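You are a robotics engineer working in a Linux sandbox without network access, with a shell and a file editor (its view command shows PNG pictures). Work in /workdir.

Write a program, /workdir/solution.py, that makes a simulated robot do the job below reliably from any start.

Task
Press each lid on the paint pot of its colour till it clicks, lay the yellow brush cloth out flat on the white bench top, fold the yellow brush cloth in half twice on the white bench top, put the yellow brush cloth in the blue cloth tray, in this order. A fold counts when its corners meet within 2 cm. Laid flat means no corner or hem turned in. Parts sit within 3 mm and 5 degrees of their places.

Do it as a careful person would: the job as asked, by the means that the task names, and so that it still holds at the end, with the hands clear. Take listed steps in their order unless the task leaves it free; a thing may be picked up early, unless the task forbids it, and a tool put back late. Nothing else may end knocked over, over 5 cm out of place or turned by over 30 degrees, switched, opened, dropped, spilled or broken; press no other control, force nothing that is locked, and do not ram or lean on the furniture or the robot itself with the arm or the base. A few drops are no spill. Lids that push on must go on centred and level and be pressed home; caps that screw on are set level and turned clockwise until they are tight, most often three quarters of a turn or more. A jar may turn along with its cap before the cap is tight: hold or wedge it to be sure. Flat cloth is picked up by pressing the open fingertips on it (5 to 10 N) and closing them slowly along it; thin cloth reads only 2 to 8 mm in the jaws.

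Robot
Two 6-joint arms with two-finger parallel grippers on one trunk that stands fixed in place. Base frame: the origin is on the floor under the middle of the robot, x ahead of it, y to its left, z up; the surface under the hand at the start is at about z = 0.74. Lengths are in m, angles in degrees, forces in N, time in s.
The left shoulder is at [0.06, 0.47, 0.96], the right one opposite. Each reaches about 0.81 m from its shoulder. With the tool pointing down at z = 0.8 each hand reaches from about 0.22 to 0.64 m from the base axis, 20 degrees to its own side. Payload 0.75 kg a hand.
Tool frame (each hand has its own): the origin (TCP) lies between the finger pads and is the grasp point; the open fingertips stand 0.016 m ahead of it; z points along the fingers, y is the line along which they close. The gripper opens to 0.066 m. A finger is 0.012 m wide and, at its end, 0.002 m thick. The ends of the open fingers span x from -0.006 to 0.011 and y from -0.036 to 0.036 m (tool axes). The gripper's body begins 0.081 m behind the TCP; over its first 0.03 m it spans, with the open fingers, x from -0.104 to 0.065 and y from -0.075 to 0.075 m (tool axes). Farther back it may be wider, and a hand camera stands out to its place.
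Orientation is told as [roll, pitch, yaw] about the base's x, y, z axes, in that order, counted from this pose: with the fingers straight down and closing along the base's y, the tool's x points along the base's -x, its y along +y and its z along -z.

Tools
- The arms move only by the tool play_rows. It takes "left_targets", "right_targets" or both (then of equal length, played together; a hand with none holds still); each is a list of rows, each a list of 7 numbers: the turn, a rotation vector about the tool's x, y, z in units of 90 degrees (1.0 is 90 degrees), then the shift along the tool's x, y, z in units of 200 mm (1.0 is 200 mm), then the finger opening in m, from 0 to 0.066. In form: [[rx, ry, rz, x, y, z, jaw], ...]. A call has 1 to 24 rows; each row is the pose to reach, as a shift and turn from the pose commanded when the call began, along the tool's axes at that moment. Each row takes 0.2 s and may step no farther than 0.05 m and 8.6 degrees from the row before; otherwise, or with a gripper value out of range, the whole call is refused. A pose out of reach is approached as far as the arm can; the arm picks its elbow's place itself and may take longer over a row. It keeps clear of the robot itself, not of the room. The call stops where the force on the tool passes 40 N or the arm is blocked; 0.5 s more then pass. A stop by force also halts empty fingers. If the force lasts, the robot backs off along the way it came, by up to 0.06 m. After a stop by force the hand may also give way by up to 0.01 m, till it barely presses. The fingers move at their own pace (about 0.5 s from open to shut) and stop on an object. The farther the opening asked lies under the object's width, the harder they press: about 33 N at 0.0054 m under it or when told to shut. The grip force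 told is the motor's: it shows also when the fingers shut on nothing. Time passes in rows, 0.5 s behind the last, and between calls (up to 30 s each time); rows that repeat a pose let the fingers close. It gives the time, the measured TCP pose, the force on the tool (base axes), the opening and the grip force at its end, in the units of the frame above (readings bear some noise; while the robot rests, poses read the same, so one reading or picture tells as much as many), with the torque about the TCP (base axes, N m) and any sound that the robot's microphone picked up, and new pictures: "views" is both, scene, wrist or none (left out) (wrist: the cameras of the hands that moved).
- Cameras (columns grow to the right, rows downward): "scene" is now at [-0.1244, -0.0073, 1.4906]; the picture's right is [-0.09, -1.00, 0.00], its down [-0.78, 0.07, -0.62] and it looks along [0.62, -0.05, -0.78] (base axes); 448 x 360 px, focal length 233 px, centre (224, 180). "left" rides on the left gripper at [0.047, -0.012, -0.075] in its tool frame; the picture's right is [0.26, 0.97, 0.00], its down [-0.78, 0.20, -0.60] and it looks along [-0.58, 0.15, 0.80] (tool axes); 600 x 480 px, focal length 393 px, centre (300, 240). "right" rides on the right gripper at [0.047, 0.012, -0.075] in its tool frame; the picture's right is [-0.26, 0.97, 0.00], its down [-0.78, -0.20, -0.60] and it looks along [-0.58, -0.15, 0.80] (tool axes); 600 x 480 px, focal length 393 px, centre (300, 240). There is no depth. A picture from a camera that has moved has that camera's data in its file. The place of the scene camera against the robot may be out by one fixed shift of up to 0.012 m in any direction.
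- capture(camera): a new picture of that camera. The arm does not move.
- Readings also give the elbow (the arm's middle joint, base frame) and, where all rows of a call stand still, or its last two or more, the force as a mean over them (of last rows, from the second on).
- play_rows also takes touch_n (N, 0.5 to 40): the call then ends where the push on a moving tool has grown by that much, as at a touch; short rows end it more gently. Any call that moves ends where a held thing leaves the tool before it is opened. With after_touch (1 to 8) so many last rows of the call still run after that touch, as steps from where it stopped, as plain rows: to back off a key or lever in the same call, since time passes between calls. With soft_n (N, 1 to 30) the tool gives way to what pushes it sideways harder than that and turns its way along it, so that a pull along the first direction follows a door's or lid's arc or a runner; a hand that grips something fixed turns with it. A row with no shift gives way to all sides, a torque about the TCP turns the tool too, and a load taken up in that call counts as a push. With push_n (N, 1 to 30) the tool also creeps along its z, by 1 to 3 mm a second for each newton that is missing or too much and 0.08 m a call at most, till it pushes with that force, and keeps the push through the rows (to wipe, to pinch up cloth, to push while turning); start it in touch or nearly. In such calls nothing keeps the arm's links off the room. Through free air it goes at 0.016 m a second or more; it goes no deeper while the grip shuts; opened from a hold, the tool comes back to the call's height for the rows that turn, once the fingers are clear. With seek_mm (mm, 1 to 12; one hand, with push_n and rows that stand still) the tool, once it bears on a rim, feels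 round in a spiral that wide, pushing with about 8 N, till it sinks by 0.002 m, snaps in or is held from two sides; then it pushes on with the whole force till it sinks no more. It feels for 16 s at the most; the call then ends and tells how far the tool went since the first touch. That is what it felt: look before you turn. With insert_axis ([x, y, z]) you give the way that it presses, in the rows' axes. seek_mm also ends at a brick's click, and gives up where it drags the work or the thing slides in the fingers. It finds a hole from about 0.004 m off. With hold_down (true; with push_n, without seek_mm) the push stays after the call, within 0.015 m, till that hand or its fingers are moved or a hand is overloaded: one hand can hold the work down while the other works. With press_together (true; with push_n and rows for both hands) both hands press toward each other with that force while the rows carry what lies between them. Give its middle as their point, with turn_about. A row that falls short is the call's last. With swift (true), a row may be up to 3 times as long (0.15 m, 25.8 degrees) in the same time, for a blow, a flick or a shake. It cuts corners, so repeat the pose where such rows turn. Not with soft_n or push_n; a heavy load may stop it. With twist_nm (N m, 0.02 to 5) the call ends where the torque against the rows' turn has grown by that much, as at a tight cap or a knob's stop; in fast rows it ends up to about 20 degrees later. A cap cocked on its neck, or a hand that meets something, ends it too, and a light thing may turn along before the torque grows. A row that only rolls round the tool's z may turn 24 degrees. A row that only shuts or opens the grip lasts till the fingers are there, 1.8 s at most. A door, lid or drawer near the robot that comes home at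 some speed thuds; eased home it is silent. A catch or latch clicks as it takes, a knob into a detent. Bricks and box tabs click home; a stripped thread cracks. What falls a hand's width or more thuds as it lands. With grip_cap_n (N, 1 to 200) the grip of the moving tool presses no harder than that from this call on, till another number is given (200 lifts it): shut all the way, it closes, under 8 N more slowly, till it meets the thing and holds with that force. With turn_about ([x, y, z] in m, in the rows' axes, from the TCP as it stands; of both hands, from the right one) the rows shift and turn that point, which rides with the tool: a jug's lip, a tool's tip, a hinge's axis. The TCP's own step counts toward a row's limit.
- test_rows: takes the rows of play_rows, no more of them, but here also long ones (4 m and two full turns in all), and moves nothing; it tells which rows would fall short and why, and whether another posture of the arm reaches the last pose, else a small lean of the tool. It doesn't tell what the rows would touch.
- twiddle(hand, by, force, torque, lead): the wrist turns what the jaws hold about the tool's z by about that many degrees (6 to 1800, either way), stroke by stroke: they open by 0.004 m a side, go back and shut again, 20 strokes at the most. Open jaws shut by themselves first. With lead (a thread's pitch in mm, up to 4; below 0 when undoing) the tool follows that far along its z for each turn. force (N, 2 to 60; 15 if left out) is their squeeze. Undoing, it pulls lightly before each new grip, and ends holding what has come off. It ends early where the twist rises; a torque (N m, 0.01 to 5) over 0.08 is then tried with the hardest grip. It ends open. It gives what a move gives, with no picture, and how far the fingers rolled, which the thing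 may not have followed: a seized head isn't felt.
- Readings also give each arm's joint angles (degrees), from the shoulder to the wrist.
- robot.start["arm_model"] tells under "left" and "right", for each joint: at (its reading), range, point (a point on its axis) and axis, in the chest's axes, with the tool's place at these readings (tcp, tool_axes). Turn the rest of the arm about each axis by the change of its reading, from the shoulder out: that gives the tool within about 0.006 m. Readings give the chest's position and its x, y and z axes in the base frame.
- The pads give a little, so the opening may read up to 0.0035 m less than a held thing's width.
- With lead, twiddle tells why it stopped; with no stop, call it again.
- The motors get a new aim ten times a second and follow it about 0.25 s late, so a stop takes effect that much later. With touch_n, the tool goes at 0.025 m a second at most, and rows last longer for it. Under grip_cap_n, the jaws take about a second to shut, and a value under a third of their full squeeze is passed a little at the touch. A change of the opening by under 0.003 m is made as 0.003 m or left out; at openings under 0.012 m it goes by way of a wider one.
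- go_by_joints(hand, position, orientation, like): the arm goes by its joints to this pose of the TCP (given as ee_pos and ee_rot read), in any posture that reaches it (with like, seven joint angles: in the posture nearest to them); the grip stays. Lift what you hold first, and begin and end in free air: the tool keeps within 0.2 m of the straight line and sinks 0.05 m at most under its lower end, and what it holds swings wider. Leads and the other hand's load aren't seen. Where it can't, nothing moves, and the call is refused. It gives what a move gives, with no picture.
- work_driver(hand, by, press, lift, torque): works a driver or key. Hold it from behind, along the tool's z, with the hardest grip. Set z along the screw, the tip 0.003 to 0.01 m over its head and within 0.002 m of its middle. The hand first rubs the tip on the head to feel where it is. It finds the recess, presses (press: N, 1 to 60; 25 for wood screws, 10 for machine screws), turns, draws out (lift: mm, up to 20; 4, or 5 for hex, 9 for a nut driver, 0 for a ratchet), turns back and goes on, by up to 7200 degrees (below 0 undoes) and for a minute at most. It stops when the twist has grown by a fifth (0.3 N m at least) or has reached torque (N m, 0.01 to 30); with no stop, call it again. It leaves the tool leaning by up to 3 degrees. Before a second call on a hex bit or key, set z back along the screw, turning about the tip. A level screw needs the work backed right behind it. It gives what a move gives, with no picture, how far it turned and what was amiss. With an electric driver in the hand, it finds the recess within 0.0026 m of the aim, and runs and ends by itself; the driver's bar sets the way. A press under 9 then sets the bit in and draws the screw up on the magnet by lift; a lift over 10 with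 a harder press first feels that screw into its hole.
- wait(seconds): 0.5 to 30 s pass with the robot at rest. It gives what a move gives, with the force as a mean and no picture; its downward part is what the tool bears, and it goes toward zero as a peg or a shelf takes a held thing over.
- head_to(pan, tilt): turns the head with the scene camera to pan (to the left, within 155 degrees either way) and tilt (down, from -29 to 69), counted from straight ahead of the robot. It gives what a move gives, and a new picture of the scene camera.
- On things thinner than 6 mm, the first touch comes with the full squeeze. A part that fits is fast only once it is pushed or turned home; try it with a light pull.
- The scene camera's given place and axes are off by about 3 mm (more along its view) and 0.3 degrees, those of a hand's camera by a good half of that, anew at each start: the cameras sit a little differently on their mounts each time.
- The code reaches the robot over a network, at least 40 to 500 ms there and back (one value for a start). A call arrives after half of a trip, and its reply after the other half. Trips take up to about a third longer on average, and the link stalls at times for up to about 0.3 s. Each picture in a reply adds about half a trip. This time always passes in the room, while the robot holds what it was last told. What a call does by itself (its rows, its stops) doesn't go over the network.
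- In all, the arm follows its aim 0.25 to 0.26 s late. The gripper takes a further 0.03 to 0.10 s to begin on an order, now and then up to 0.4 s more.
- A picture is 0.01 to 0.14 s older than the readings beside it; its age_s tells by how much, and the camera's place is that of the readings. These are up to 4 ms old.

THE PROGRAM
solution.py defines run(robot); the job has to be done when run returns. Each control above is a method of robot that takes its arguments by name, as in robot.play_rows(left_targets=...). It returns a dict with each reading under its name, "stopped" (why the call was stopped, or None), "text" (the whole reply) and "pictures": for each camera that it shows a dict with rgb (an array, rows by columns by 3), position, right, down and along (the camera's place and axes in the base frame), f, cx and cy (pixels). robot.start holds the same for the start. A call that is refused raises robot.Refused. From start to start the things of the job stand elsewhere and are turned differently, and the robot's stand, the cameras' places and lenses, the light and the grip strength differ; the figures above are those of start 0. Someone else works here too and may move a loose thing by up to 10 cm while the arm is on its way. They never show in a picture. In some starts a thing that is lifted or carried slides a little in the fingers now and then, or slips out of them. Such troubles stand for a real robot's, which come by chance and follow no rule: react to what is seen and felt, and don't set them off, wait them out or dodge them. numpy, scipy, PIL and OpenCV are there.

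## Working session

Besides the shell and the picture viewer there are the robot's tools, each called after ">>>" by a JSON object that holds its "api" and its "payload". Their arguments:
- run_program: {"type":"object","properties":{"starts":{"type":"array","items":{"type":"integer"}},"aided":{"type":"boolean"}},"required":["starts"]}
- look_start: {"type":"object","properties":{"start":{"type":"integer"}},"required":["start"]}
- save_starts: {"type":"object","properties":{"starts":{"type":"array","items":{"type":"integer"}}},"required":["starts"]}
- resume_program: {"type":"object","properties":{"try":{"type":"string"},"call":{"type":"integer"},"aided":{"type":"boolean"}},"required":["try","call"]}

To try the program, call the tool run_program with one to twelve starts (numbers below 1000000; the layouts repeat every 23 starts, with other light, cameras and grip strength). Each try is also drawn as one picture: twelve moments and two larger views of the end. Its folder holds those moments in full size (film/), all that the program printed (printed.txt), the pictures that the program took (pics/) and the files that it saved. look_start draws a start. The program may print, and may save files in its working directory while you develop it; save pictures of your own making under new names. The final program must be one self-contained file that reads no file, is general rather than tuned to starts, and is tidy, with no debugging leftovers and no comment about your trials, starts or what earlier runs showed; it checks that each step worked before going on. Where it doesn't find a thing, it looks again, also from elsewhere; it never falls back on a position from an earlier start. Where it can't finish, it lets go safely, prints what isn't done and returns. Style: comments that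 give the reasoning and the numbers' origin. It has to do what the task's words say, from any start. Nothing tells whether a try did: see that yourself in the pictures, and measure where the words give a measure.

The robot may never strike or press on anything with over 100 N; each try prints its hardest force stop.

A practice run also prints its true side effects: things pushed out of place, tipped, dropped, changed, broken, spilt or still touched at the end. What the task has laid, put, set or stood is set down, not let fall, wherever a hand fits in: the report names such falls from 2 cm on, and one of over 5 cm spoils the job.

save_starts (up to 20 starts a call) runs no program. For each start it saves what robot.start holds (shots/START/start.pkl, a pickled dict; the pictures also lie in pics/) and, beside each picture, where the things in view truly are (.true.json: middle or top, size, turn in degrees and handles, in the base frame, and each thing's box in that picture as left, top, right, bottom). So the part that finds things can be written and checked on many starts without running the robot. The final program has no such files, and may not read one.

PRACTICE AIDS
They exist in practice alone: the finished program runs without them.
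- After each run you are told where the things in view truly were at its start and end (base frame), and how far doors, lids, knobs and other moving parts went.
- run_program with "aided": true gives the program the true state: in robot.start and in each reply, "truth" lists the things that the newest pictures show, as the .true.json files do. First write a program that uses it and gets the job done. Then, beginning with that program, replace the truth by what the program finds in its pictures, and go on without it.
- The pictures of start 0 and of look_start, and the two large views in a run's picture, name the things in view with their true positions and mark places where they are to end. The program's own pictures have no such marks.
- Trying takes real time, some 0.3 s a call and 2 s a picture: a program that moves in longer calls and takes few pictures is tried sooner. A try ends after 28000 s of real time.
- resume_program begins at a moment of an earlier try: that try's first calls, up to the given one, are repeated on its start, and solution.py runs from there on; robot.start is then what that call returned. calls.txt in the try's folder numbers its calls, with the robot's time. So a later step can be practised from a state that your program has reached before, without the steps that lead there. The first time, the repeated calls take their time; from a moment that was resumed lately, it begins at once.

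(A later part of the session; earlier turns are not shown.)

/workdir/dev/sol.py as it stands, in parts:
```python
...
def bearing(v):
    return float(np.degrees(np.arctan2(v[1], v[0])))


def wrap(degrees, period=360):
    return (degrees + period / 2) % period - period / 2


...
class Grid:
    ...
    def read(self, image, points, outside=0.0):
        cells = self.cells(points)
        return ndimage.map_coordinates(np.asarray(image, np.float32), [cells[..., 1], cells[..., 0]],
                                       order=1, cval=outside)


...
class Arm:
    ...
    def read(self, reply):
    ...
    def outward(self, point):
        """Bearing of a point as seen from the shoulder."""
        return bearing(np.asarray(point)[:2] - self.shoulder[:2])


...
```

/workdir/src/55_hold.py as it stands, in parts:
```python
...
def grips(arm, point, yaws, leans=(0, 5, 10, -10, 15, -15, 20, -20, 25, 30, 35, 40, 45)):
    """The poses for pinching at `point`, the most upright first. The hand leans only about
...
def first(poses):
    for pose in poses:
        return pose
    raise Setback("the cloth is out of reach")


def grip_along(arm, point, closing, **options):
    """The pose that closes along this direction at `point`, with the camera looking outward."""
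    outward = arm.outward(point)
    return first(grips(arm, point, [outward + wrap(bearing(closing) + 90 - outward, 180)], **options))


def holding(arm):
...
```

```bash
cd /workdir; cat src/70_flat.py src/80_fold.py; cat dev/x17.py dev/xd.py dev/xc.py dev/t2.py build.sh
```

```text
# ---------------------------------------------------------------- laying the cloth flat

BENCH_EDGE = 0.21
NEAR_EDGE = 0.235   # where the cloth's near edge is laid


class Corner:
    """A corner of the outline, from lines fitted to the two edges that meet in it."""

    def __init__(self, outline, outward):
        self.tip = tip_of(outline.points, outward)[0] + 0.002 * outward
        away = outline.border - self.tip
        near = (norm(away) > 0.012) & (norm(away) < 0.06)
        normals, offsets, self.rough = [], [], 0.0
        for side in (1, -1):
            points = outline.border[near & (side * np.cross(outward, away)[:, 2] > 0), :2]
            if len(points) < 8:
                self.angle, self.cut, self.clean = 0.0, 1.0, False
                return
            normal = np.linalg.svd(points - points.mean(0))[2][1]
            normals.append(normal * np.sign(normal @ outward[:2]))
            offsets.append((points @ normals[-1]).mean() + PLAN.step / 2)
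            self.rough = max(self.rough, (points @ normal).std())
        self.angle = 180 - np.degrees(np.arccos(normals[0] @ normals[1]))
        self.point = at_height(np.linalg.lstsq(normals, offsets, rcond=0.1)[0], BENCH_Z)
        self.cut = norm(self.point - self.tip)
        self.clean = abs(self.angle - 90) < 14 and self.rough < 0.002 and self.cut < 0.009


class Outline:
    """The cloth as it lies, from above."""

    def __init__(self, mask):
        self.mask = ndimage.binary_fill_holes(largest(mask))
        self.points = spots(self.mask)
        if len(self.points) < 500:
            raise Setback("the cloth isn't seen")
        self.depth = ndimage.distance_transform_edt(self.mask) * PLAN.step
        self.border = spots(self.mask & (self.depth < 1.2 * PLAN.step))
        self.area = len(self.points) * PLAN.step ** 2
        box = cv2.boxPoints(cv2.minAreaRect(self.points[:, :2].astype(np.float32)))
        self.yaw = wrap(bearing(box[1] - box[0]), 90)
        self.ahead, self.across = heading(self.yaw), heading(self.yaw + 90)
        self.size = np.array([np.ptp(self.points @ way) for way in (self.ahead, self.across)]) + PLAN.step
        # Keys are (end, side): near -1 or far 1, right -1 or left 1.
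        self.corners = {(end, side): Corner(self, unit(end * self.ahead + side * self.across))
                        for end in (-1, 1) for side in (1, -1)}

    def corner(self, end, side):
        corner = self.corners[end, side]
        return corner.point if corner.clean else corner.tip

    def clean_end(self, end):
        """Whether the near or far end is a whole short side with both its corners."""
        length = norm(self.corner(end, 1) - self.corner(end, -1))
        return self.corners[end, 1].clean and self.corners[end, -1].clean and abs(length - SHORT) < 0.025

    def is_flat(self):
        return self.clean_end(1) and self.clean_end(-1) and self.area > 0.95 * LONG * SHORT


def look_at_cloth(rig, lane):
    """Each hand's fingers hide a part that the other sees; the scene camera fills in the rest."""
    rig.move({arm: [Way(at_height(arm.aimed[0], max(arm.aimed[0][2], 0.9)), jaw=OPEN)] for arm in rig.arms})
    for arm in rig.arms:
        rig.swing(arm, [0.38, lane + arm.sign * 0.3, 1.04], side_on(arm, -10))
    rig.wait()
    mask, seen = cloth_plan([rig.look(arm) for arm in rig.arms])
    return Outline(mask | (cloth_plan([rig.look()])[0] & ~seen))


def lay_out(rig, lane, apart):
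    """Lay the hanging cloth from far to near, and let go of it at the bench's edge."""
    stance = abreast(rig, apart)
    lay(rig, stance, [0.675, lane], [0.27, lane], LONG - 0.05)
    lead(rig, ([0.225, lane, BENCH_Z + 0.02], turned(stance, turn(np.radians(28) * LEFT))), speed=0.08)
    still_held(*rig.arms)
    lift_off(rig, *rig.arms, jaw=OPEN)


def shake_out(rig, lane, apart):
    """Lift the held end till the cloth hangs free, and shake down what lies over the held edge."""
    lead(rig, ([0.4, lane, 0.98], abreast(rig, apart - 0.04, 20)), speed=0.2)
    shake(rig, [0.4, lane, 1.2], apart, 0.11)


def take_near_end(rig, outline):
    """Pinch the hem at both near corners, the outer finger just on the cloth. Returns the hands' distance."""
    along = unit(outline.corner(-1, 1) - outline.corner(-1, -1))
    inward = np.cross(along, UP)
    holds = {arm: grip_along(arm, outline.corner(-1, arm.sign) + (OPEN / 2 + 0.003) * inward - arm.sign * 0.014 * along, inward)
             for arm in rig.arms}
    pinch(rig, holds)
    still_held(*rig.arms)
    return norm(rig.left.aimed[0] - rig.right.aimed[0])


def across_at(outline, x):
    """For each side, points of the cloth at this x, from its edge to its middle."""
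    ys = outline.points[(abs(outline.points[:, 0] - x) < PLAN.step) & (outline.depth[outline.mask] > 0.02), 1]
    if not len(ys):
        raise Setback("the cloth doesn't reach the bench's edge")
    return {1: np.linspace([x, ys.max(), 0], [x, ys.mean() + 0.06, 0], 4),
            -1: np.linspace([x, ys.min(), 0], [x, ys.mean() - 0.06, 0], 4)}


def hang_over_edge(rig, outline):
    """Slide the near end over the bench's edge, where it hangs out straight. Two thirds of the
    cloth's length stay on top and hold it there. Returns how far it was moved."""
    far = min(outline.corner(1, side)[0] for side in (1, -1))
    total = max(far - (BENCH_EDGE + 2 / 3 * LONG), 0.0)
    count, moved = int(np.ceil(total / 0.1)), 0.0
    for _ in range(count):   # a longer piece would ruck up ahead of the fingers
        step = total / count
        points = across_at(outline, BENCH_EDGE + 0.02 + step + moved)
        drag(rig, {arm: stroke(arm, [(point - moved * AHEAD, point - (moved + step) * AHEAD) for point in points[arm.sign]])
                   for arm in rig.arms})
        moved += step
    return moved


def draw_back(rig, outline, lane, moved):
    """Draw the cloth by its far corners to its place in the lane."""
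    tips = {side: outline.corner(1, side) - moved * AHEAD for side in (1, -1)}
    along = unit(tips[1] - tips[-1])
    half = norm(tips[1] - tips[-1]) / 2 + 0.003
    drag(rig, {arm: stroke(arm, [(tips[arm.sign] + back * np.cross(UP, along) - arm.sign * 0.025 * along,
                                  np.array([NEAR_EDGE + LONG - back, lane + arm.sign * (half - 0.025), 0]))
                                 for back in (0.04, 0.06, 0.08, 0.1)]) for arm in rig.arms})


# ---------------------------------------------------------------- folding
# A pinched corner stays rumpled, and an edge that trails comes out straight. So the hands pinch the
# cloth on the line of the fold, lift it till the halves hang side by side, and lay them down.

FOLD_EDGE = 0.305   # the hands, leaning away from the robot, can let go of a fold at this x


def lift_fold(rig, holds, half):
    """Pinch, and lift straight up. Returns the middle between the hands and their stance."""
    pinch(rig, holds)
    still_held(*holds)
    middle = np.mean([position for position, _ in holds.values()], axis=0)
    stance = {arm: (at_height(position - middle, 0), axes) for arm, (position, axes) in holds.items()}
    middle[2] = BENCH_Z + half + 0.02
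    lead(rig, (middle, stance), speed=0.1)
    return middle, stance


def lay_fold(rig, stance, end, trailing, half, level=BENCH_Z, run=0.04):
    """Lay the halves so that the fold is at `end` and they point along `trailing` from there.
    The fingers tip over that way before they open, so that the fold lies down too."""
    lay(rig, stance, end + (half + run) * trailing, end, half - 0.02, level)
    lead(rig, (at_height(end, level + 0.012), turned(stance, turn(np.radians(15) * np.cross(trailing, UP)))), speed=0.06)
    still_held(*stance)
    lift_off(rig, *stance)


def fold_across(rig, outline, lane):
    """The first fold, which halves the long sides."""
    middles = {arm: (outline.corner(-1, arm.sign) + outline.corner(1, arm.sign)) / 2 for arm in rig.arms}
    line = unit(middles[rig.left] - middles[rig.right])
    holds = {arm: grip_along(arm, middles[arm] - arm.sign * 0.018 * line, np.cross(line, UP)) for arm in rig.arms}
    _, stance = lift_fold(rig, holds, LONG / 2)
    lay_fold(rig, abreast(rig, 2 * norm(stance[rig.left][0]), 5), np.array([FOLD_EDGE, lane, 0]), AHEAD, LONG / 2)


def fold_along(rig, outline, lane):
    """The second fold. The left hand takes the near end of its line and the right hand the far one,
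    leaning apart; in the air they turn until they are nearly side by side again."""
    ends = {rig.left: -1, rig.right: 1}
    middles = {arm: (outline.corner(end, 1) + outline.corner(end, -1)) / 2 for arm, end in ends.items()}
    line = unit(middles[rig.right] - middles[rig.left])
    holds = {arm: first(grips(arm, middles[arm] - end * 0.025 * line, [bearing(line)],
                              (20, 25, 30, 15) if end < 0 else (-10, -5, 0, 5))) for arm, end in ends.items()}
    for arm, (position, axes) in holds.items():
        rig.go(arm, at_height(position, 0.88), axes)
    middle, stance = lift_fold(rig, holds, SHORT / 2)
    stances = [turned(stance, turn(np.radians(angle) * UP)) for angle in np.linspace(0, -75 - bearing(line), 6)[1:]]
    lead(rig, *[(middle, stance) for stance in stances], speed=0.1)
    lay_fold(rig, stances[-1], np.array([FOLD_EDGE + 0.06, lane, 0]), heading(15), SHORT / 2)


def put_in_tray(rig, outline, centre, lengthwise):
    """Take the packet by its last fold and lay it along the tray."""
    arm = rig.right
    edge = (outline.corner(-1, 1) + outline.corner(-1, -1)) / 2
    park(rig, rig.left)
    position, axes = grip_along(arm, edge + (OPEN / 2 - 0.012) * outline.ahead, outline.ahead)
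    middle, stance = lift_fold(rig, {arm: (position, axes)}, SHORT / 2 + 0.03)
    stance = {arm: (np.zeros(3), tool_axes(bearing(lengthwise) + 90))}
    trailing = lengthwise if norm((centre - arm.shoulder)[:2]) > 0.39 else -lengthwise
    lay_fold(rig, stance, centre - 0.075 * trailing, trailing, SHORT / 2, BENCH_Z + 0.004, 0.03)
_lift=lift_fold
def lift_fold(rig,holds,half):
    r=_lift(rig,holds,half); peek(rig,'hung'); say('HUNG w',[a.width*1000 for a in holds],'z',own()[:,2]); return r
def trial(rig,holds,closing,name,rng,off=0):
    F=rng.choice([5,8,12]); SHUT['step'],SHUT['ramp']=[(.006,2),(.003,2),(.011,0)][rng.integers(3)]
    rig.look(); o0=own(); t=PX.t; pinch(rig,holds,force=F); w=[a.width*1000 for a in holds]; tag('trial'); rig.look(); PX.tag=''; o1=own()
    mid=np.mean([p for p,_ in holds.values()],axis=0); sg=np.sign((o0-mid)@closing)
    NOTES.append(dict(name=name,F=F,shut=dict(SHUT),off=off,o0=o0,o1=o1,w=w,holds={a.side:h for a,h in holds.items()},pos={a.side:a.position for a in holds},closing=closing))
    say('TRIAL',name,'F',F,SHUT['step'],'off',off,'w',w,'in',(-(o1-o0)@closing*sg*1000).round(),'sg',sg,'%.0fs'%(PX.t-t))
    rig.move({a:[Way(p),Way(push=-6*UP),Way(jaw=OPEN,push=-8*UP),Way(push=0*UP),Way(p+.05*UP)] for a,(p,_) in holds.items()},speed=.05)
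    SHUT.update(step=.006,ramp=2)
def tcorners():
    RIG[0].look(); o=own(); m=o.mean(0); return {(1 if p[0]>m[0] else -1,1 if p[1]>m[1] else -1):p for p in o}
def main(robot):
    rig=Rig(robot); quick_calibrate(rig); rig.look(); y=truth_lane(); say('lane',y); tray=dict(PX.truth['cloth tray'])
    rng=np.random.default_rng(int(abs(rig.robot.start['left_joint angles'][0])*10))
    o=flatten(rig,y,430)
    if o is None: return
    for n in range(7 if PX.t<380 else 0):
        c=tcorners(); m={a:(c[-1,a.sign]+c[1,a.sign])/2 for a in rig.arms}; line=unit(at_height(m[rig.left]-m[rig.right],0)); cl=np.cross(line,UP); off=rng.choice([0,0,.005,.01])
        trial(rig,{a:grip_along(a,m[a]-a.sign*.018*line+off*cl,cl) for a in rig.arms},cl,'one',rng,off)
    o=outl(rig,y,'pre'); draw_back(rig,o,y,0) if o.area<.97*LONG*SHORT else 0
    fold_across(rig,o,y); o=outl(rig,y,'fold1')
    ends={rig.left:-1,rig.right:1}
    for n in range(4):
        m={a:(o.corner(e,1)+o.corner(e,-1))/2 for a,e in ends.items()}; line=unit(m[rig.right]-m[rig.left])
        if n%2:
            holds={a:first(grips(a,m[a]-e*.025*line,[bearing(line)],(20,25,30,15) if e<0 else(-10,-5,0,5))) for a,e in ends.items()}
            for a,(p,ax) in holds.items(): rig.go(a,at_height(p,.88),ax)
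        else: holds={rig.right:first(grips(rig.right,(m[rig.left]+m[rig.right])/2+.01*line,[bearing(line)]))}
        trial(rig,holds,np.cross(UP,line),'two%d'%len(holds),rng); o=outl(rig,y,'between')
    m=np.mean([o.corner(*k) for k in o.corners],axis=0); line=unit(o.corner(1,1)+o.corner(1,-1)-o.corner(-1,1)-o.corner(-1,-1)); a=rig.right
    middle,stance=lift_fold(rig,{a:first(grips(a,m+.005*line,[bearing(line)]))},SHORT/2)
    stance={a:(np.zeros(3),tool_axes(90))}; lead(rig,(middle,stance),speed=.1)
    lay_fold(rig,stance,np.array([.33,y-.03,0]),AHEAD,SHORT/2); o=outl(rig,y,'fold2')
def dists():
    o=own(); return np.array([norm(o[i]-o[j]) for i,j in((0,1),(1,2),(2,3),(3,0),(0,2),(1,3))])
def outl(rig,y,t):
    tag(t); o=look_at_cloth(rig,y); PX.tag=''
    say('OUT',t,'open',cloth()['lies_open'],'area %.3f'%(o.area/LONG/SHORT),'size',(o.size*1000).round(),'yaw %.0f'%o.yaw,'clean',''.join(str(int(c.clean)) for c in o.corners.values()),'d',(dists()*1000).round(),'top',cloth()['top_z']); return o
def peek(rig,t):
    tag(t)
    for a in rig.arms: rig.look(a)
    rig.look(); PX.tag=''
def drop(rig,y):
    try:
        h=[a for a in rig.arms if holding(a)]
        if len(h)==2:
            s=abreast(rig,.2,20); lead(rig,([.45,y,1.0],s),([.5,y,.83],s))
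        elif h: rig.go(rig.other(h[0]),jaw=OPEN); park(rig,rig.other(h[0])); rig.rise(h[0],1.0); rig.go(h[0],[.42,y,1.15],facing(h[0],[.42,y,1.0])); rig.go(h[0],[.48,y,.83])
    except Setback as e: say('setback1',e)
    for a in rig.arms:
        try: rig.go(a,jaw=OPEN); park(rig,a)
        except Setback as e: say('setback2',e)
def truth_lane():
    def rect(t):
        c=np.array(t.get('centre',t.get('top'))); return np.array([c+i*heading(t['yaw'])*t['size'][0]/2+j*heading(t['yaw']+90)*t['size'][1]/2 for i in(1,-1) for j in(1,-1)])
    l=min(rect(PX.truth[n])[:,1].min() for n in('paint pot board','paint pot strip')); r=rect(PX.truth['cloth tray'])[:,1].max()
    return float(np.clip(max((l+r)/2,l-.175),-.085,-.04))
def flatten(rig,y,limit):
    """general loop; returns outline when flat"""
    did='start'; irons=0
    while PX.t<limit:
        try:
            o=outl(rig,y,did); near=o.clean_end(-1); fill=o.area/LONG/SHORT
            far=min(o.corner(1,s)[0] for s in(1,-1))
            if did=='iron' and cloth()['lies_open']>.98 and dists()[4:].min()>.495: return o
            if did in('unfold','relay') and fill>.5 or did=='iron' and not near and fill>.7 and irons<2:
                did='iron'; irons+=1; draw_back(rig,o,y,hang_over_edge(rig,o))
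            elif near and fill>.5:
                did='relay'; irons=0; ap=take_near_end(rig,o); shake_out(rig,y,ap); lay_out(rig,y,ap)
            else:
                did='unfold'; irons=0; arm=pick_up(rig,o); L=hold_diagonal(rig,arm,y); hold_short_side(rig,L,y); shake_out(rig,y,.25)
                tag('hanging'); rig.look(); PX.tag=''; say('HANG',(dists()*1000).round(),[a.width*1000 for a in rig.arms]); lay_out(rig,y,.25)
        except Setback as e:
            say('setback',did,e,[x.name for x in traceback.extract_tb(e.__traceback__)][1:4]); did='drop'; drop(rig,y)
def cloth(): return PX.truth['yellow brush cloth']
def own(): return np.array(cloth()['own_corners'])
def st(t):
    tag(t); RIG[0].look(); c=cloth(); o=own()
    say(t,'own',o,'open',c['lies_open'],'top',c['top_z'],'w',[a.width for a in RIG[0].arms],'d',[norm(o-a.position).round(3) for a in RIG[0].arms])
trace('take_tail hold_diagonal hold_short_side')
from fake import *
import sol,sys
rig=fake('023_start2'); y=float(sys.argv[1]) if len(sys.argv)>1 else -.08
rig.settle=lambda *a:0
def swing_to(arm,q,h): rig.keep_apart({arm:np.linspace(arm.aim,q,20)}); arm.aim=arm.q=q
rig.swing_to=swing_to
worst=[99,9]
def play(rows,**k):
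    for a,r in rows.items():
        a.command,a.jaw,a.aim,a.push=r[-1]; a.q=a.aim; a.width=.002
        worst[0]=min(worst[0],min(np.degrees(x[2][4]) for x in r))
        for x in r:
            p,ax=a.true_pose(x[2]); b=p+BODY@ax.T
            if not np.all((b[:,0]>ROBOT_FRONT)|(b[:,2]>ROBOT_FRONT_TOP)): print('BODY',a.side,p.round(3)); break
    worst[1]=min(worst[1],gap(rig.left.aimed,rig.right.aimed))
rig.play=play
def rect(x0,x1,w,yaw=0):
    c=np.array([(x0+x1)/2,y,0]); return Outline(filled(np.array([c+i*heading(yaw)*(x1-x0)/2+j*heading(yaw+90)*w/2 for i,j in((1,1),(1,-1),(-1,-1),(-1,1))])))
def home():
    for a in rig.arms: a.aim=a.q=a.joints_for(np.array([.38,y+a.sign*.3,1.04]),side_on(a,-10)); a.jaw=OPEN
def T(name,f):
    home(); worst[:]=99,9
    try: f(); print(name,'ok pitch %.0f gap %.3f'%tuple(worst))
    except Setback as e:
        import traceback; print(name,'FAIL',e,[ (x.name,x.lineno) for x in traceback.extract_tb(e.__traceback__)][2:])
sol.look_at_cloth=lambda r,l:(home(),rect(.21,.47,.295))[1]
def shut():
    for a in rig.arms: a.jaw=0;a.width=.002
if __name__=='__main__':
  T('layout',lambda:(shut(),shake_out(rig,y,.25),lay_out(rig,y,.25)))
  T('layout',lambda:(shut(),shake_out(rig,y,.266),lay_out(rig,y,.266)))
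  for yaw in(-8,0,8):
    T('near',lambda:take_near_end(rig,rect(.235,.65,.295,yaw)))
    for x in(.58,.62): T('iron',lambda:draw_back(rig,rect(.215,x,.295,yaw),y,hang_over_edge(rig,rect(.215,x,.295,yaw))))
  T('f1',lambda:fold_across(rig,rect(.235,.65,.295),y))
  T('f2',lambda:fold_along(rig,rect(.28,.49,.295),y))
#!/bin/bash
# build.sh final | build.sh dev/xN.py [more files]
cd /workdir
if [ "$1" = final ]; then cat src/*.py > solution.py; else cat src/*.py dev/proxy.py dev/state.py "$@" > solution.py; fi
cat src/*.py > dev/sol.py; python3 -m py_compile solution.py; date
```

```bash
cd /workdir; python3 - <<'E'
s=open('src/55_hold.py').read()
s=s.replace('''    outward = arm.outward(point)
    return first(grips(arm, point, [outward + wrap(bearing(closing) + 90 - outward, 180)], **options))
''','''    outward = arm.outward(point)
    yaw = outward + wrap(bearing(closing) + 90 - outward, 180)
    return first(pose for off in (0, 6, -6, 12, -12, 20, -20) for pose in grips(arm, point, [yaw + off], **options))
''')
open('src/55_hold.py','w').write(s)
E
./build.sh dev/cache.py dev/trace.py dev/xc.py dev/xd.py dev/x17.py; cd dev; python3 t2.py -.06; cat proxy.py state.py trace.py; cut -c1-300 cache.py
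```

```text
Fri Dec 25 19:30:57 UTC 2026
layout ok pitch 33 gap 0.077
layout ok pitch 33 gap 0.093
near FAIL the cloth is out of reach [('take_near_end', 1542), ('grip_along', 1205), ('first', 1198)]
iron ok pitch 18 gap 0.094
iron ok pitch 19 gap 0.093
near ok pitch 35 gap 0.029
iron ok pitch 31 gap 0.094
iron ok pitch 31 gap 0.092
near FAIL the cloth is out of reach [('take_near_end', 1542), ('grip_along', 1205), ('first', 1198)]
iron ok pitch 32 gap 0.095
iron ok pitch 32 gap 0.094
f1 ok pitch 22 gap 0.021
f2 ok pitch 29 gap 0.034


# ==== development only
import pickle, time, builtins, traceback, os
class Proxy:
    def __init__(s,robot):
        s._r=robot; s.start=robot.start; s.Refused=robot.Refused; s.log=[('start',{},dict(robot.start))]; s.truth={}; s.t0=time.time(); s.n=0; s.states={}
        s._note(robot.start)
    def _note(s,r):
        s.t=r.get('t',getattr(s,'t',0))
        for t in r.get('truth') or []: s.truth[t['name']]=t
    def __getattr__(s,name):
        def call(**kw):
            s.n+=1
            if RIG: s.states[s.n-1]={a.side:(a.aim,a.command,a.jaw,a.push) for a in RIG[0].arms}
            r=getattr(s._r,name)(**kw); s._note(r); d=dict(r)
            if d.get('pictures'): d['pictures']={c:{k:v for k,v in p.items() if k!='rgb'} for c,p in d['pictures'].items()}
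            s.log.append((name,kw,d))
            if 'left_ee_pos' in r:
                extra=[x for x in r['text'].split('\n') if not x.startswith(('left','right','t:','chest','head pan','stops so far'))]
                if extra: say('   >>',' | '.join(extra)[:200])
            return r
        return call
LOG=open('log.txt','w'); PX=None; PICS=[]; NOTES=[]
def fmt(a):
    if isinstance(a,np.ndarray): return np.array2string(a,precision=4,suppress_small=True,max_line_width=200).replace('\n','')
    if isinstance(a,(float,np.floating)): return '%.4g'%a
    if isinstance(a,(list,tuple)): return '['+', '.join(fmt(x) for x in a)+']'
    return str(a)
def say(*a): print('[%d %.0f/%.0f]'%(PX.n,PX.t,time.time()-PX.t0),*map(fmt,a),file=LOG,flush=True)
_look=Rig.look
def _look2(s,arm=None):
    p=_look(s,arm); p.n=PX.n; p.truth={t['name']:t for t in PX.log[-1][2].get('truth') or []}; p.tag=getattr(PX,'__dict__').get('tag',''); PICS.append(p); return p
Rig.look=_look2
def tag(t): PX.tag=t; say('##',t)
def dump():
    if RIG: PX.states[PX.n]={a.side:(a.aim,a.command,a.jaw,a.push) for a in RIG[0].arms}
    out=[]
    for p in PICS:
        d={k:v for k,v in p.__dict__.items() if k in('focal','centre','told','position','axes','joints','width','tip','tool','n','truth','tag')}
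        d['png']=cv2.imencode('.png',p.rgb)[1]; d['side']=p.arm.side if p.arm else 'scene'; out.append(d)
    st={k:v for k,v in PX.start.items() if k!='pictures'}
    pickle.dump(dict(pics=out,calls=PX.log[1:],states=PX.states,n0=PX.__dict__.get('n0',0),start=st,notes=NOTES,arms={a.side:(a.error,a.white,a.fingers) for a in RIG[0].arms} if RIG else None),open('log.pkl','wb'))
RIG=[]
_init=Rig.__init__
def _init2(s,r): _init(s,r); RIG.append(s)
Rig.__init__=_init2
def run(robot):
    global PX
    PX=Proxy(robot)
    try: main(PX)
    except Exception: say(traceback.format_exc()); print(traceback.format_exc().strip().split("\n")[-1][-90:])
    finally: say('end'); dump()

def resumed(robot):
    """Rig for a resumed try; STATES comes from dev/mkstate.py. None when the try begins afresh."""
    if robot.start.get('t',1)==0: return None
    import base64,zlib
    r=robot._r.wait(seconds=.5); S=pickle.loads(zlib.decompress(base64.b85decode(STATES)))
    s=min(S,key=lambda s:abs(s['t']-r['t'])+1000*norm(np.array(s['pos'])-np.r_[r['left_ee_pos'],r['right_ee_pos']]))
    robot.start=s['start']; robot.n=s['n']+1; robot.n0=s['n']+1; rig=Rig(robot); rig.take(r); robot._note(r)
    for a in rig.arms:
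        a.error,a.white,a.fingers=s['arms'][a.side]
        if s['state']: a.aim,a.command,a.jaw,a.push=s['state'][a.side]
        else: a.aim=a.q.copy(); rig.swing(a,a.position,a.axes)
    say('resumed',s['run'],s['n']); return rig
STATES=b'c%1Fsd6b-0nFjE57C-@4WOXnKqZvd9f{eKEMO&yylPDmED8ZagQlz6H9XlP_1cDesoMtlx;x?k7#-nf$bqoj=popL{ED{7|*QlV#q9}~ORCjfEnxwnx-tW8b``q`|^E*cm>8kqfd*A1&4*uoxiRZ1}YTSUMDkoK@^iAklwz$&w;;DP>J7;NcXHW0cN?+UJO2^y!+IlOcX-97Li<)2dO<2;sv~pBsN-4YhTl=2y(sMpr%C7z0Kg!R3`ZuNQ@kv*;U9@=5+Djii=x>kx`hZgPmfJtHV&&?4YcFlF*X#du+#Th<NdwOwIB@f&z1>Tel;>Awc1<dc8`QVuqVmzbbIRp8!w3Cli_ec=_U{LlvS0U~bN7{{?6KL;eEY6H?qA;U=AQ1}`kQb3T))qkvM2W*F#O<h--`#{d~|ouyz;<%tM}JmDOK+p{807w`iF)d+}qvrv1Ro)XP-LZfzqYhoH+cv;hzjW_}GQ>d%G&7?6P}rJLBdhZ|{4>z)u(SEUewJXYklkc18WDzLyWY`jPI1i+d+`E?%&xT)*tJDZd!lb7|U^8_i#ucEq&7g9o2cns)f$d!|jP|72*C@}jxj$JWQbwl?Ak4@@s*zkU9*yY?P-b}9SYcC#Mbp}c#!Z>ye#3%Xvo>UBqa<MiuZe`=|EQSVhBIr-^Yrhlz%{EEMSXym(xc3mA>arUR7rEl0@{oSK2`=P;4Rj(KtdhpRBw|(i_LmpYN^V(9iveDXyAHDIqUs?b0So?lO{pC#;e((;1%Y662_04Zsc<JZ?BNjeu`QS?(>jz#Mo@T_xZ@BrcZCAc=e5rcd)_<AO_lJq4?1_u+eDOP%TwLyZ$-J)e(%#9nbua8)*uA*En7zNb+tkC~+*zvbxbK6Hyt@5OrR>okEZ^st>(|xNtiQkWxcaaIkAG}%y5TX0H`D*}hIVfJz8Ai{$@|K+>AK3D^CvIqT)g|_-i3?m8DF!_&@$dzFJ`&#MV&pz%sHleetFTrw|HWI;|Bg|d}r@qhi|BNZnO^XzfFIj8v>qo_*<?!d-jy4YM-h{UHcW$Q_H73bm42t_YZz{@E-;)a?OW^o_NUe2G<+->9pa~kDfN-31d8W+Tc&;EN}GQ+LTNBt27+T(0#Id2QIixsk&x$|99w_^5`$WV8UiEUpwn%b7$Q4L@B#x;;G%^x_(>AZhLIAGuK{uL;dADw%_e@Q-Ac5+V9<i`d)SL1#?Q-t)H6F_O{PlRDbz5@7uce$G6vhfBxm%uAa+YTgq;^dCA-U@8oj_Uw-5Gt=@a(hiflCapL9AU4Kj|`^mm9-)G{(9kokN>^yGaaP>AVPxY~pQ~rGTcgDLWA9>A=|Jkg1FT7*pPgno?(x-b$2kcjS-$A?Vcg-V@ma?lpw$<h5{prEMPk(ILS+70+u>Ma!@rpZ_?og^8TK~(a{_=UJZno<^d+t=KF8X%=Uqr{(-uK+>b8nsbj@lhJTe@iB{Q4JcRb9DnLhrmKgMazdzPYupZ*4nIzv!b^^qpM$g;W2Y*1ib6-QA1kjQny|2cKHX4y@->$|^Umc&vNjd+K8xH1rK0`f_H2^VIJ+_}<~44nMD4URL{7^#7vi|Dtv6Q~$-a{ops~-G^=bEh{Y;{G~tqEt_@fz~2M4UtGW6x&LS7u6^VFesyIVf3vC^zF8NZ^QQZ^-l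;tL%P*`|lb3I}<LLi=*AuU-{j#38egF5hl-<-mu=D!Mx7EH6v!A)7RK5Ba^B#ZK<k_X{mwWE`<sW_g#`??a&glOlol>fP<;WxUul?&#DZBaNHP?RN#?uF1Ui{fJ-*?~JOVzIqe6fzIeUaaJ*C})V=hE8srjPlh%0_;vst=$4!wYVB@ROzNftxp<(|y}yuP;@TPiGHYw(7z+9QuJ$_Hh4K?{&A9va3g2uln%7`15P;`{i5K%sPJmQa18SRXzK)Z#s6bv#&2z&#V2;+3cxGt*(RrvQX|iWW=|r>##BY-QwcI&U$jjN470@9X|a1d47-SfBeSIrRs72djIroAKSc?ow@$=zuNsBU#_2c!qE3;=zCT@@6DZ`*y-*=>Mx&pQg!+%KmW{V11(#&toF;S=a{7<{?6*#cJZ=fmK?vwoO#_n<vosBwy1YuXHQS(@s+-<=Jb^3buV7p+p}z5Z)J6*Z_>a!D}9?Uo?m~<>PpAB6_xh3xs{cbLn~7{+B#moqSAG0-=z7y$1f@Oe`Ng8Z>_94qyFlIzP5K%X3m^>(DO9||J5<Bw=#EC`x!f)_ml7JzUIv8sfVvy@P<#W$X-2r&wsW3tt&fW$xY`Rc+*AMgIk=vZqb^vs=MBP@Q!=`^jleJ|4Y96)NV7f(?0e6ho<j0EBoP|7d&#(cRRCtwm4_si_c$HZCfzu_gDRLdG)BuwkI#&_VDUM|M%+IxAcB6n|<5rXWwwv-qj1Hp1bIE?^=+RK6&B#jxEdCydPhE+5HFXU#--}=~~`(TK}!ORt()~LhTQquH9sx4L9jJYqWdR{)faV?e|{)iS{o{IKF+<XU(|3ZN{werw=@D?p`A|^NG<m^X_rwiQ|Zfh=_=Yh=_=Yh=_=Yh=_=Yh=_=Yh=_=Yh=_=Yh=_=Yh=_=Yh=_=Yh=_=Yh=_=Yh=_=Yh=_=Yh=_=Yh=_=Yh=_=Yh=_=Yh=_=Yh=_=Yh=_=Yh=_=Yh=_=Yh=_=Yh=_=Yh=_=Yh=_=Yh=_=Yh=_=Yh=_=Yh=@o*TU%TIe>Q@iiY(Z)HxAH4Qxy7(kgGqe7L5zv9TuyFsFtS@^diW^KwRj?xIwRqJfO?s0lg~nfG&#%^s2}Mx-1^ht0E8RvUotRiaemp;sL!X@_;Uj2lT4Q1G+38(5oU3=(2b~uZldN%i;mOD)N9XiwE?o$OF189?+{I59qRZK(C5Cpv&R`y(;p6E{g~Bs>lPnEFRFSA`j@YctEd;JfO?s4!tSzfo_XC^rpxMx-IU|n<5|RwzxxYihQ8k;tstj@_}xPJM^Z=2f8ip(3>J3=(e~+Z;E`N+u{zrDe{4Ci#znD$OpPD?$DbeALzEYLvM<FpxfdOy(#j6Zi_qgrpO1nE$+~pA|L3sxI=G>e4yLn4!tSzfo_XC^rpxMx-HJoiy|-Rx;R5GioBrf;tahg@`A35GxVa!3%V}O(2F83=(;#VFN(aN>*5T(DDr}?i!1b=$Pc<NuF!iTKj^+VLa&KDp$p>%y(RL6Zj2lBmdF>nF;37+B5&x*I6*IoyrC=O0=*;hhwh9E^p40Mx-$;YE213GrE!2>5#@j`O>^iCQ6A{lG>6_0<$-QZQ|JXzF6i1cgWeD2gYHc;=>1SW=-xDeUJvDjE>08Z^-xae;xvZd4&{YzPGjipP+sWfG=yFb<%X_KBk0}4#nwX5-Dw29n~0d(39vTJpjQ(SdwT(O#szvc@i4d<L}A>ZHxm(qy8#r&5qdN6u(%!Vwm3sCCL$IWq+1pb=*7gt<cbuV;sw2zh?v}xT2cI<*Afw%i_)oyH}qQKVRTgr9mxT`m53PKmUu;SL2o4@M)xILkbKZfiHOyeN!BAb^im>Xb!UR@$PK-dh?rfQR5yx1?<68-7bnw<LeMLTh~3=@^r9&AO5$O7d!b8F9C{-WF}%RAod^KEkce2`VZcU&fnG>NEN?Mb9|A$|BO<038Kw>4fY%Wd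)0+%ZhH$XUh>GoP2ADo1;3i^Ydz~Ss4+po0=osH<pz*^%Eg?q6ml|yR5HKr<lJ&KQoWCf<{bOZ)vtj2iM*sHFGQZp47syZh>M=9FUV#hbrF-$H*<Y~C4f4>ub?of#Sn3A;^zIx#`&*W~fhVmCn_z#>f;aG@bX_CtuUhm59#k%ChW%v=-@ui^O)as%Z}A(r5x=J`_BXC@0|&yFG{^qZRc_Ff=oKw8zjmDqG$D9Dqs(t!>jDjl-OeoYyVtwG*o3ZTnfdi=USJF&_cG3W0=gF%mB6j+vmSx&{5p3^f%O!$=a;`x8m#A_Kfma8l3_gx#Qb8HNr?3@F!M{?Br(SG0F58|8tE|}32gk3mq?NEP=MnHx<R6h$ATQ6y=uUCFt(>p88n%~*;t-EZO~*2r(<^T<ROz8WOVvq5hMwj%rJ}72h1Qvz+^@;H+|3$5`;@;BgUo=97B3=(QM4p@WEq94lJ5c*co0Rh{V968I6_UC4xu{Dw;9a7+xldq@bc1lY!x-vPcRjn+9T^T`r51V6tf}?%5^NNCzgHW+I+lHjZRKvT+dY?9zcG0+NlBIA@nnBoT;k9K|@gMkGl<gySr_(RDIO0U#U?v5l@2N&*1kc!_FswN&iW564$LqbtT@pL#m}Vwqeu7wgp1$s>x%m4h)(JDr>&m|Q&?)3npc4Lvy^8_Sf_DFQn=Bpt()<0%9<I4B*vbmJ)sHaILFt90Wj3^X_{AFEX32>~%UG9aTg;|WB6aBM_2Y337(^4#c%Oj67zAoePDiuo9YPRJ&7YVkuSWD`2I=%E8L3LRVY&;eP6&Mk82c+5fv7ddo1W}$<N8#*1k(8)y&9gbn>=%R)W$1-$w5kp5~8alj)p`$Sk9bUZ9$=HTYFIwnej6=s4Ep#x}q4SFrIu`TL0Y(ZPi+Sh(<AhGdK6HX{LZ@OMI>9KRLrDQT!x*76NdY>;2%#fM0y@M9p(9BGI>h*(6G;O)#ps{|Nd-E`*r4-B1v<ybpyNmeI>^YN<46WN$he@>NC!H}xS-QW2Rg~9pu<QBI?I@#vq%X#%ZQ+(ND4a4c%YL=3p&kspp!@oI?ZUHgGdcJ&sd;yNDVsANT6d#PQYlwJxU)shUA3ICg8J_p;Jgt&~O4iOcy$Z1O-he;KMYbGe}X`cmh664?2P*1r8|W<Fue7NK)v4LOxFiI)O9=k0|H^HJ}qnRPc;~K2RQd|EUTeQqU)g1Ft_>0x5-kq%83E(<Kp8*k?+@?mlHAK?Q!O9PI9sCK6QGhl+tNK5;Tp1%9d!=;9M66jk8Iia@SCc~W78ey#xI+LI@iR`3UhhTM7!5Q{7HgF^%EycNjh75vFT0axA<1Op5H=zwqwZxND_g@1N1xP`X}(a6F-JP_ErTZU|C0#6SDw(iy;8(R3Mhk)93D-n)O;PJ(wcHK&(V-t9OQJ_t?7V+RD4k!k+>DD5joX80UfEL|q<fD@~p#aR9TaH3@B1hzf*>daA2v6jUd>}h+MJn;h9FhlQ$E`>wKABVeAvWBibOMw)#T#P5ElMdsnPWTw*4whQA{08u2VlFcOD#mHg9?m9a`Zx!Iw}7|BuFntsgrUKM1mA!lsYQ!JS0dnNU^i>jYEP|gA_X~*EA$ZH%htFatuR~bhDH@&3hCQr5vW*ao(elB<(Z>&+{9EM5)Iqc%auDBuYO}$rC-sAX)l>3ZCdO1<3+LDtV;y5F`r`spOfiGmtDusG^6ujX<(6p^BdBGy%y1#VUJj^Ycj>C|KEJn;uWnP{GQc+w^!621{1>;KqlOG+ea8C$m;iz;J;_lQ>|wxRXhoY`DN;X)TaOC7Nxsd_l*OJi%xk0tOvR;^dNbN*Hn|$&(7!HDbh>q(CNE_mBZck^+%jeL~hhkrW8T>KU{8futaOs@^ecpGOKphngp7<>N?0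;81e~t$P}22%2f$s8tUm4Iv}VpS9vqq#|6Rg~HZ5iByCNv}oLF2a$?Ec@~db>m1S%B+n3mD;+~RLc|#+aGg^~NAWa+MXquP=?Ku7V3BK_K{|r8CRFJ1Cy<svy$KY%_yMFOSaCwdF8zE`5wtv^f){=~$qU|}P{GSSorKAhC`|OC4<}h-Jqi=O<g-bTY?+FOFZX1UB;BT>>B~KtBuTfaX#7&oC0XKaDp&xa$C5PhHWe#?%u`96e4PqaK;)q$PrglsDj@MpQlL<$A|()bBxz7+Q;`+~e<115Xj6e21b-kY(Wq1Y9t3_IsZps@?jnSJ8tKvLQ{E~BeHbaysZ-u6gnSmMQYuuwG6Z}S=~C)bzA}V+5-HOvRIWM%dk|^U>Qk;dgnACCQ!7-SLIipY0jL!!M<K#Ig%I=_<zI;q&mauNMtOH4#4`v(u~FWoDE<UO(QK4&D~dmXP&6Cm+ls;uARN_B`Sqgc=Ltx)QhvoK_GyCBt&~?YihY`(bSvdmjUt~VFy%`5bfdsW2~N9I?&T=(QG(Mhm3upKe~==eUMlB$<o+N<K)qDX{mA(-ih_QrTnm!(V-yAbQn@xH*M}$;fL5_rEdbCew~pla2*m@@syw|CUjzjOsTF&bK1i>;|1ZVm_dsE>S0n+`tL8;vt!!hjNP>l4DXf7)i?mqmm2vU+N@EKY8hb?&qVJW)5-2!OubS0`y|OOyUa9PW!eg&U0;pF_3d34i7j>_6RzL#SE0TcfRpZXER_3u+Bq82jDJ_6RpnBD?HmsF-arR2<_9P|BUXgjQUa?qdW3Na8dqompy<)MF#$J&G_KHNXSR{eHA_?pjNx=1r#Y!1_MIzWMl7Q<Ki<L6=iX^aCB!a~v3G5X~V6R95uvaWr!q_X4z+RCE7K<dXS0sVGA_>S|u~_M1uSf)YMH1L6lE7Y(gvfez-ZO*$Q0cAAU0Lay)U$9wS8t_jdDm$j<5pC<R;;WXTA9+(*75S%AI@CWe#W!M{PT!MzJFGB-y6EWy4^0l)$KZVJ#)^v$5-Ea{-@_WeES!wuUh@wO-qjYdi7<OUAWJOZm49B&pqsWPwh6N`se@p{zKFEn^pbZC1-CleddwXJ3n>7**}}zS-o?Y2M>Ah>E7&_Ymb_>%YW=%ee%N3{^RGL*f~4r>rb9D^~M9T%H0>PpYXN!S6}kaoxbts<7Q@utb6@u4!Csptbg83r<_px!v(9_x0*ZQ<L%?dozi~nu_v^T`py~mx6PO}{`5-MS697zTzR5q1Bi%-h=_=Yh=_=Yh=_=Yh=_=Yh=_=Yh=_=Yh=_=Yh=_=Yh=_=Yh=_=Yh=_=Yh=_=Yh=_=Yh=_=Yh=_=Yh=_=Yh=_=Yh=_=Yh=_=Yh=_=Yh=_=Yh=_=Yh=_=Yh=_=Yh=_=Yh=_=Yh=_=Yh=_=Yh=_=Yh=_=Yh=_=Yh=_>DsJ79e$0EzdC>5(lMR?VURU<crYsIS3rbKGRrnNk+Ua@Me1=y?6pw~fxpo`QLdO?&6x;FmM8zUF!miR+&j9j2w;t#zsa)EA%KlH}P1-d2v&>JHc=$80HZ;V`^TjCGBF>--!i9htl$OXD3{?HpE7wDGwLvM^+pj+Y(y)kluZizqi#>fS_CH~MGBNynF_(N}uoS<vs4ZSdOg06`-^uovqx+dPx3nM4!ns`GmjGUlr;tjnpa)PdjH}t~D3A!fU&<i6c=$d##FN~a^YvK*PFmi&fi8u7Z$O*b8-p~spC+M1ZLobY+pljj{y)bfuu8BAF!pIG}C%(}8A~)!s_(JcC+@O2n3%xILgYJnh^uEXqx+lKS`yw~!p7=uVi`<}l;tRbma)a)PFZ9014Z0`3(EB1c=$`mO?~5Fvi{c5rE^>q}iYN5C$Q8ONe$d+@SLmkrL2rwkp{wEry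)1Huu8J4*vdA5}D?ZS>B6sMn_(1Q9JfO?s0lg~nfo_XC^rpxMx-IU|n<6jhx;R5GioBrf;tahg@`LV+EA*bo54ta|(0d|J=)yQcuZcXN3*!jACh~=Dj2rZp$QQaXZqQpIZ|KT6K`)8?p*!OOy(33v2GxM>j0^ORTv(b_1+p-X&?{=n)UZlWW$}PsQDe5I)q`k?AM}PAGB&Or{hs(jZ>Rxd<EqlGi8u6u#$;_?U8)_)1HGUzSesX!VnuR6?`Krz2G*z5kG#<P8I8Gt5tRCo7kWLLvNth?MmzFDZ)aonCPtC(MiJ=kypX|>VT6lO5PCZ!85|i&v=>F8m$QMznX%+rQ5<?VLoCjWCe?`$(7UNKIW(R~Bf>zhW`N0|BOp<TK+vlhmuoxdkz*0O4#A)|lW#TXp<@xa3;`Kk40!BlgsehPMz;bTJ0jtV5SZ1S0OyWMpc({cb|J9A;}W6+63ngxG<bB1Z&HNaT|g#}Pmo=PXLl8d$zv2|o1qzAgZk)k3b)XZ3~xbu^jHO4X*iZwpgViK!frJT%lFruJ!YZz8iMKD>kS__fz=je`s!N4$4+Fq#hAXi((v(<S#J@hZ>=%B31S=0&Ge-ehBrcP$2pn4vH0+2NNzb7)Atn~-V)hG`!ju6(cx{8UbQdNR}~!I9Qkc~F?~<5;SJK*w+GYLlp5Y7m5n<yeMgz$tx{UL8_O4znB6d~wL7tVz3{W!rnmX#EZ;5k?AB@Sz8T9m3p;xPbl2aI<!gnUJqg+YG+_8r;YLq}dIn=Me4|jKCj^kf7z|%1(CA4)<S;73w+S+OVlYXJ!th-JjGi7;7#p*DkpLki2o}di>|P^C4Cw(TGLqdp1j->f&`^fiy+E)a5(AE9klpbEMv)eDFayla9yE%ippzM3cJjbsqy!yJKdW=IS7Sp*)6eGAZR}Me=xo~j<3Z0mOd^j|ptEW7jR!sL1~P%90-cUuKImCTl1d~E=yZJYK~MTZa+xFn9glN9=s7ng8A<}s@i^v#o^n&NvDjxKAM}u$5>6!n@dpH+a8%;4m=}9M;Q7X&5R7$E2ZSANY%0mv7I8q>(Hc?8#<W-ig3i^LS~ix&nGkfUW)#ygEW(74BRNow$FArS0uJOvHy*PhO9(iQBkh2!iYX!7EY9=;GAf>kaFcjIL}XGd5#i?Wf(gl@C?bLl;R}_LLHLMJ6Xbx4$sBY<sPpqc=41{wBhcyjKy$JNnGxvhyue8r1Iq|=Z~^F~YyoA2IkpgVQpTX;vI3oxHR!yoK<8u*Ixr*9F`0u7%m{Q$_Mj890iBXP=)_Dwhhz~tGYilenS>6_0CYqqp+hqO9g$7w)Z&Lu$R>1Z(L)Dh6*{-rq4Ti{om=eC`Iv<cE^_F2%t8kjIdnXBp_7XnIvu;v$wdtvj%DcVVusGfGIVw^LuX?eI=qOXqp=O0UcAuB*oICoTIgV`L+2MObS~DR^NSTa7xT~oMhYE^dFTM+gia*^=m?{P4kZET2&04!B?agVV}#Bm1?UW8gw7-h=nx}>jwA`_5aWYRBoXKsqk|4473dsegU%xr=p18%&LbJ<AR~j0BN^x*<AP2jA?PThf(|1g=qRIt4kIP#EMtPsA|>c7V}i~iDd;fcfleYV=rjunIz2jx#Dt7SS=iapK_n(<HmU;8jt(L<LBmlLdUA9Q$q5^eme7NvQ%FzHc(eqc8=XRe!Um)w{M6_W5)?Qg1p-r}Lr78Jh{Q?EjLslMp)(RDF*7)UL<J5>mdM2501_2CB|$<HL)V|K&@qXTnisnLbOp~zh}gWy<)<uoP$I;pMXo++!IP38H!X1Ui3=W8c!IM67oWQDVFe~RDRA$p6G$s4(MfS@PoF?s0g29uTY3u+$SWYxIdMyG1p<KuBReH-=dC~@u|R~Ugsr?aNJJKd^o+2Lw+4~S0+5~&weOZ85n6HL6Qb7LGDK1<NMS(Gwp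)lyZiOh!2U>Ouk;$zHjqyOsZY4s=<)$(nX4S1lD7u_fX2UGH#Rz4Wi_&a}HMbt2@N&?a46)_bBbA;vwZRZuZb4%C`B9q-u;P{^m7gcIu@F0MNn#25(3=Xd;npOUpa;dF02^*mavA22TJ<mzA(vt9q*V_iA#y3^O<MOfk|CF3&Y+c#BO!u0=E_<7JQ5-pWR95C4<sRyNqVQOe<Dc{&C)Yu{S!%wWR{*G1CAsyqG@_%j5w2|h^FZiG2~DZBb%pt!kAM@ifo?F0b@=jIkJg51`Ilu<OoOVmM`jDk|Ug{Q@pT)NsMr&F6qJ!CPBifI;4v`ndAtk+B{s~(IiMZ*CyE_&n8LY$u^7@dN>J!CJQ~BL?M$EKAXJ)0tPF4bkpNW6fRfElU>dyNw8Q24|W@XM4?g@JJ)pp5(P?C>R9&)NEReinM1usAX$)1MGp0xfn)(96*$s=2ok2BXz&yB3_-%w6AgV}z9~qWcA#O;%RL4OQ_eH!aRufeX}WO+JgwLuBuq8UaEBEfgv2SP8S1FwlaM&YFasSGViXdmmSvEG0?k6=)S?V=P_SW0oKlj-j|n&o$<s+PKw|<<Lkd)K3{#qL^N=`=5QEhw+(;x%A;7TR2{smq5)V(HKY=DALE`BN6e!SSBuO|ui2{Y0j6?~iCsCj<laVaZ^h632WHJ&anx063f=ouz1k;l#P=LWmo?v`34GJ(ADG-ZKs6oXCBMnmV2^FaLV5CDRKB)#39*lIz#3xmtqH~cNk^ICeRB$fRBaok5g^JBZiUjhLt5C7INK^3q1S?c%E>aadKfwwW8H<z!4p6c~1;!$6fdiE6P=T>XUC;nUJCuJc(ib#9(GKMwivR)!DBGdDQxQbK1Z7K<cPhdNmY{Hna!y4kp%RpCQNF1NB~XIWCCWDy;e<(0yhVA2BA_4<inl1wPy`hsLirly7>b|*L@3{)977RU@dy=a<UbUF6^>A$MgBt(T+s+MYUDc;;T6nKqei|nQ4ES@sL~_PnJ5OuGF0i2=S&oZA{pxR$ZsZ!Ly-)1dgL_{#Ug)*N=5P+iQ<tvM6D)yj70Is8=_W`JVv6J<P1@*N$w+2Omc>()+FbNC@#5D)T@%~L=>4^De6_pbs~yQo)i_k<Tw$<CP#{jRdSq&;^Uv9W|y1>q6qoNs97ebfhb14F{+lyWgv=@Z;YyCav6x?<Qb!Gn;ZtBNO{Gm+@|IOQLMaTRBlt#c_>~!IcoQ***p|4j~un@)NCG#nR|}veQGif#mqfN^*%M3hoa`1qkf+njzf`i4N|{Q4acF_xdjO*RHJbydTv1i3e{*Fil0-Eh(<LShvMfFB%)AbPeUd+Bnhe1nA4C64oN~PHRd#AL(?QNl^SarvZ7g%piYfG44Kg^N>HgrABN0m5+$fpqYp!dG>#Hgs!@j_OBzNAYZZHCU85*rrDCn@Ymg<bR_v8|4YI`5ioLRL%q)SmVz2BQGfQBt*sBCY*ek>uD6lcY1lEeZN&<UD64)yeF<O|&TCrDYV6RBTreU&H6aafgLf9*k$6iq&=iM{D{tuPj%G{NeWqp&D_ICD`D<@T^be%M%YkAjc9phG1x>l^L99o&u(bln9?GK;s8-Mg$E33|^|7=3nSu<zOJm~qFf&c0lS9{W`_Nm>Qt-oTYjz44{oVm8`@aNZMKRe{7E8e{8<JneEzGL?Lw_cOIbkCJnF8a5pvoAjX?5e)sK2Yr+VAJy^)c)|3RqfmFanoHV&b;XE>|6K!WcTeKxHkLM<h6TkvESp_7@z8xaQeXKrmw#Jlofw?&#l$d*Ow1o^vy@Jv%k9C2YxtzZT9!4`bs}I{LyUfoQcbh-TbyJTXOZo+dg|;_0Ri!<+=G^xxU){&UG)j@0xFB^Y5AX-`_mtuLIN79(i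)#W=rRFF6!*5tajQ%`xZlsuAE+b*Vy+PE1&*zdn;XQ#)zW!(Ww__t6%e-OYX@IyLIN@j{DkG+4k+TE`RkkPi4;>a>>6|9)Df7e%hR=YmfbB_O@Sax6Ar7{@7&E2kv^w_u4;rcec}2x88Tek8i0~_W$C78GAQh^ji*n{2%LfyQ6yMTQ8h;^q!Aa*Zq3ZRX_Ofm$J2A+To3BzWtZ#d$+#q@~^-Cj;w8;T{~ZS;!m>$zuR*C^pF0ux^~AC&t3hR3$rzkl)n7VlZF?)uIsKqyIZ!bbC3TA@g1^N'
def short(r):
    if isinstance(r,Round): return '<%s top %s tilt %.0f s%.2f>'%('lid' if r.shape is LID else 'pot',fmt(r.top),r.tilt,r.score)
    if isinstance(r,dict): return '{'+' '.join('%s:%s'%(getattr(k,'side',k),short(v)) for k,v in r.items())+'}'
    if isinstance(r,(tuple,list)): return '('+' '.join(short(x) for x in r[:8])+')'
    if isinstance(r,np.ndarray) and r.size>12: return 'arr'
    if isinstance(r,Arm): return r.side
    if isinstance(r,Picture): return 'pic%d'%r.n
    s=fmt(r); return '.' if s.startswith('<') else s
def trace(names,args=False):
    for name in names.split():
        def wrapf(f,name=name):
            def g(*a,**k):
                old=PX.__dict__.get('tag',''); PX.tag=name
                if args: say(name+'<-',short(a[1:]))
                r=f(*a,**k); PX.tag=old; say(name,'->',short(r)); return r
            return g
        globals()[name]=wrapf(globals()[name])
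def truth_line(*names):
    try:
        RIG[0].look(); say('TRUTH',*[(n,PX.truth[n]['centre'],PX.truth[n].get('tilt')) for n in names if n in PX.truth])
    except Exception as e: say('no truth',e)
CAL=b'c%1Cr3%n#nbujQ52OP!y99Km{L_3Pgt{Ox@1YdQtSGdAuS6z{ZipmPh1yOXlEBGMYVwT;jSMf1KBqpq{NFEv^Q9}})@_|N_m`{zb#8_&gpYJh59c7&P?!4=9`gYZ+(=)wT=l5f|)6@N*?&|6@J>6B+$wAk={P1$A7gy9bt={?4<#Tr}A6?(HFt_P*y|{H@?rz8SW1%#Rg}F2527j=d-r9@n7UrHYoM&#+Xv%4a4gc73+Q6ACzOb_&(&A?&!?zZ{+kb1h-dmZ2E<S(luhsj!X!i?W{Ia8-`}|9GoqyB

def quick_calibrate(rig):
    import base64,zlib
    C=pickle.loads(zlib.decompress(base64.b85decode(CAL))); s=rig.robot.start
    me=np.array(s['left_joint angles']+s['right_joint angles'])
    name,(key,arms)=min(C.items(),key=lambda kv:norm(np.array(kv[1][0])-me))
    if norm(np.array(key)-me)>0.25: return calibrate(rig)
    say('cached',name); PX.name=name
    for a in rig.arms:
        a.error,a.white,m=arms[a.side]; a.fingers=np.unpackbits(m).reshape(480,600)>0
    for a in rig.arms: rig.swing(a,[0.32,0.42*a.sign,1.02],tool_axes())
```

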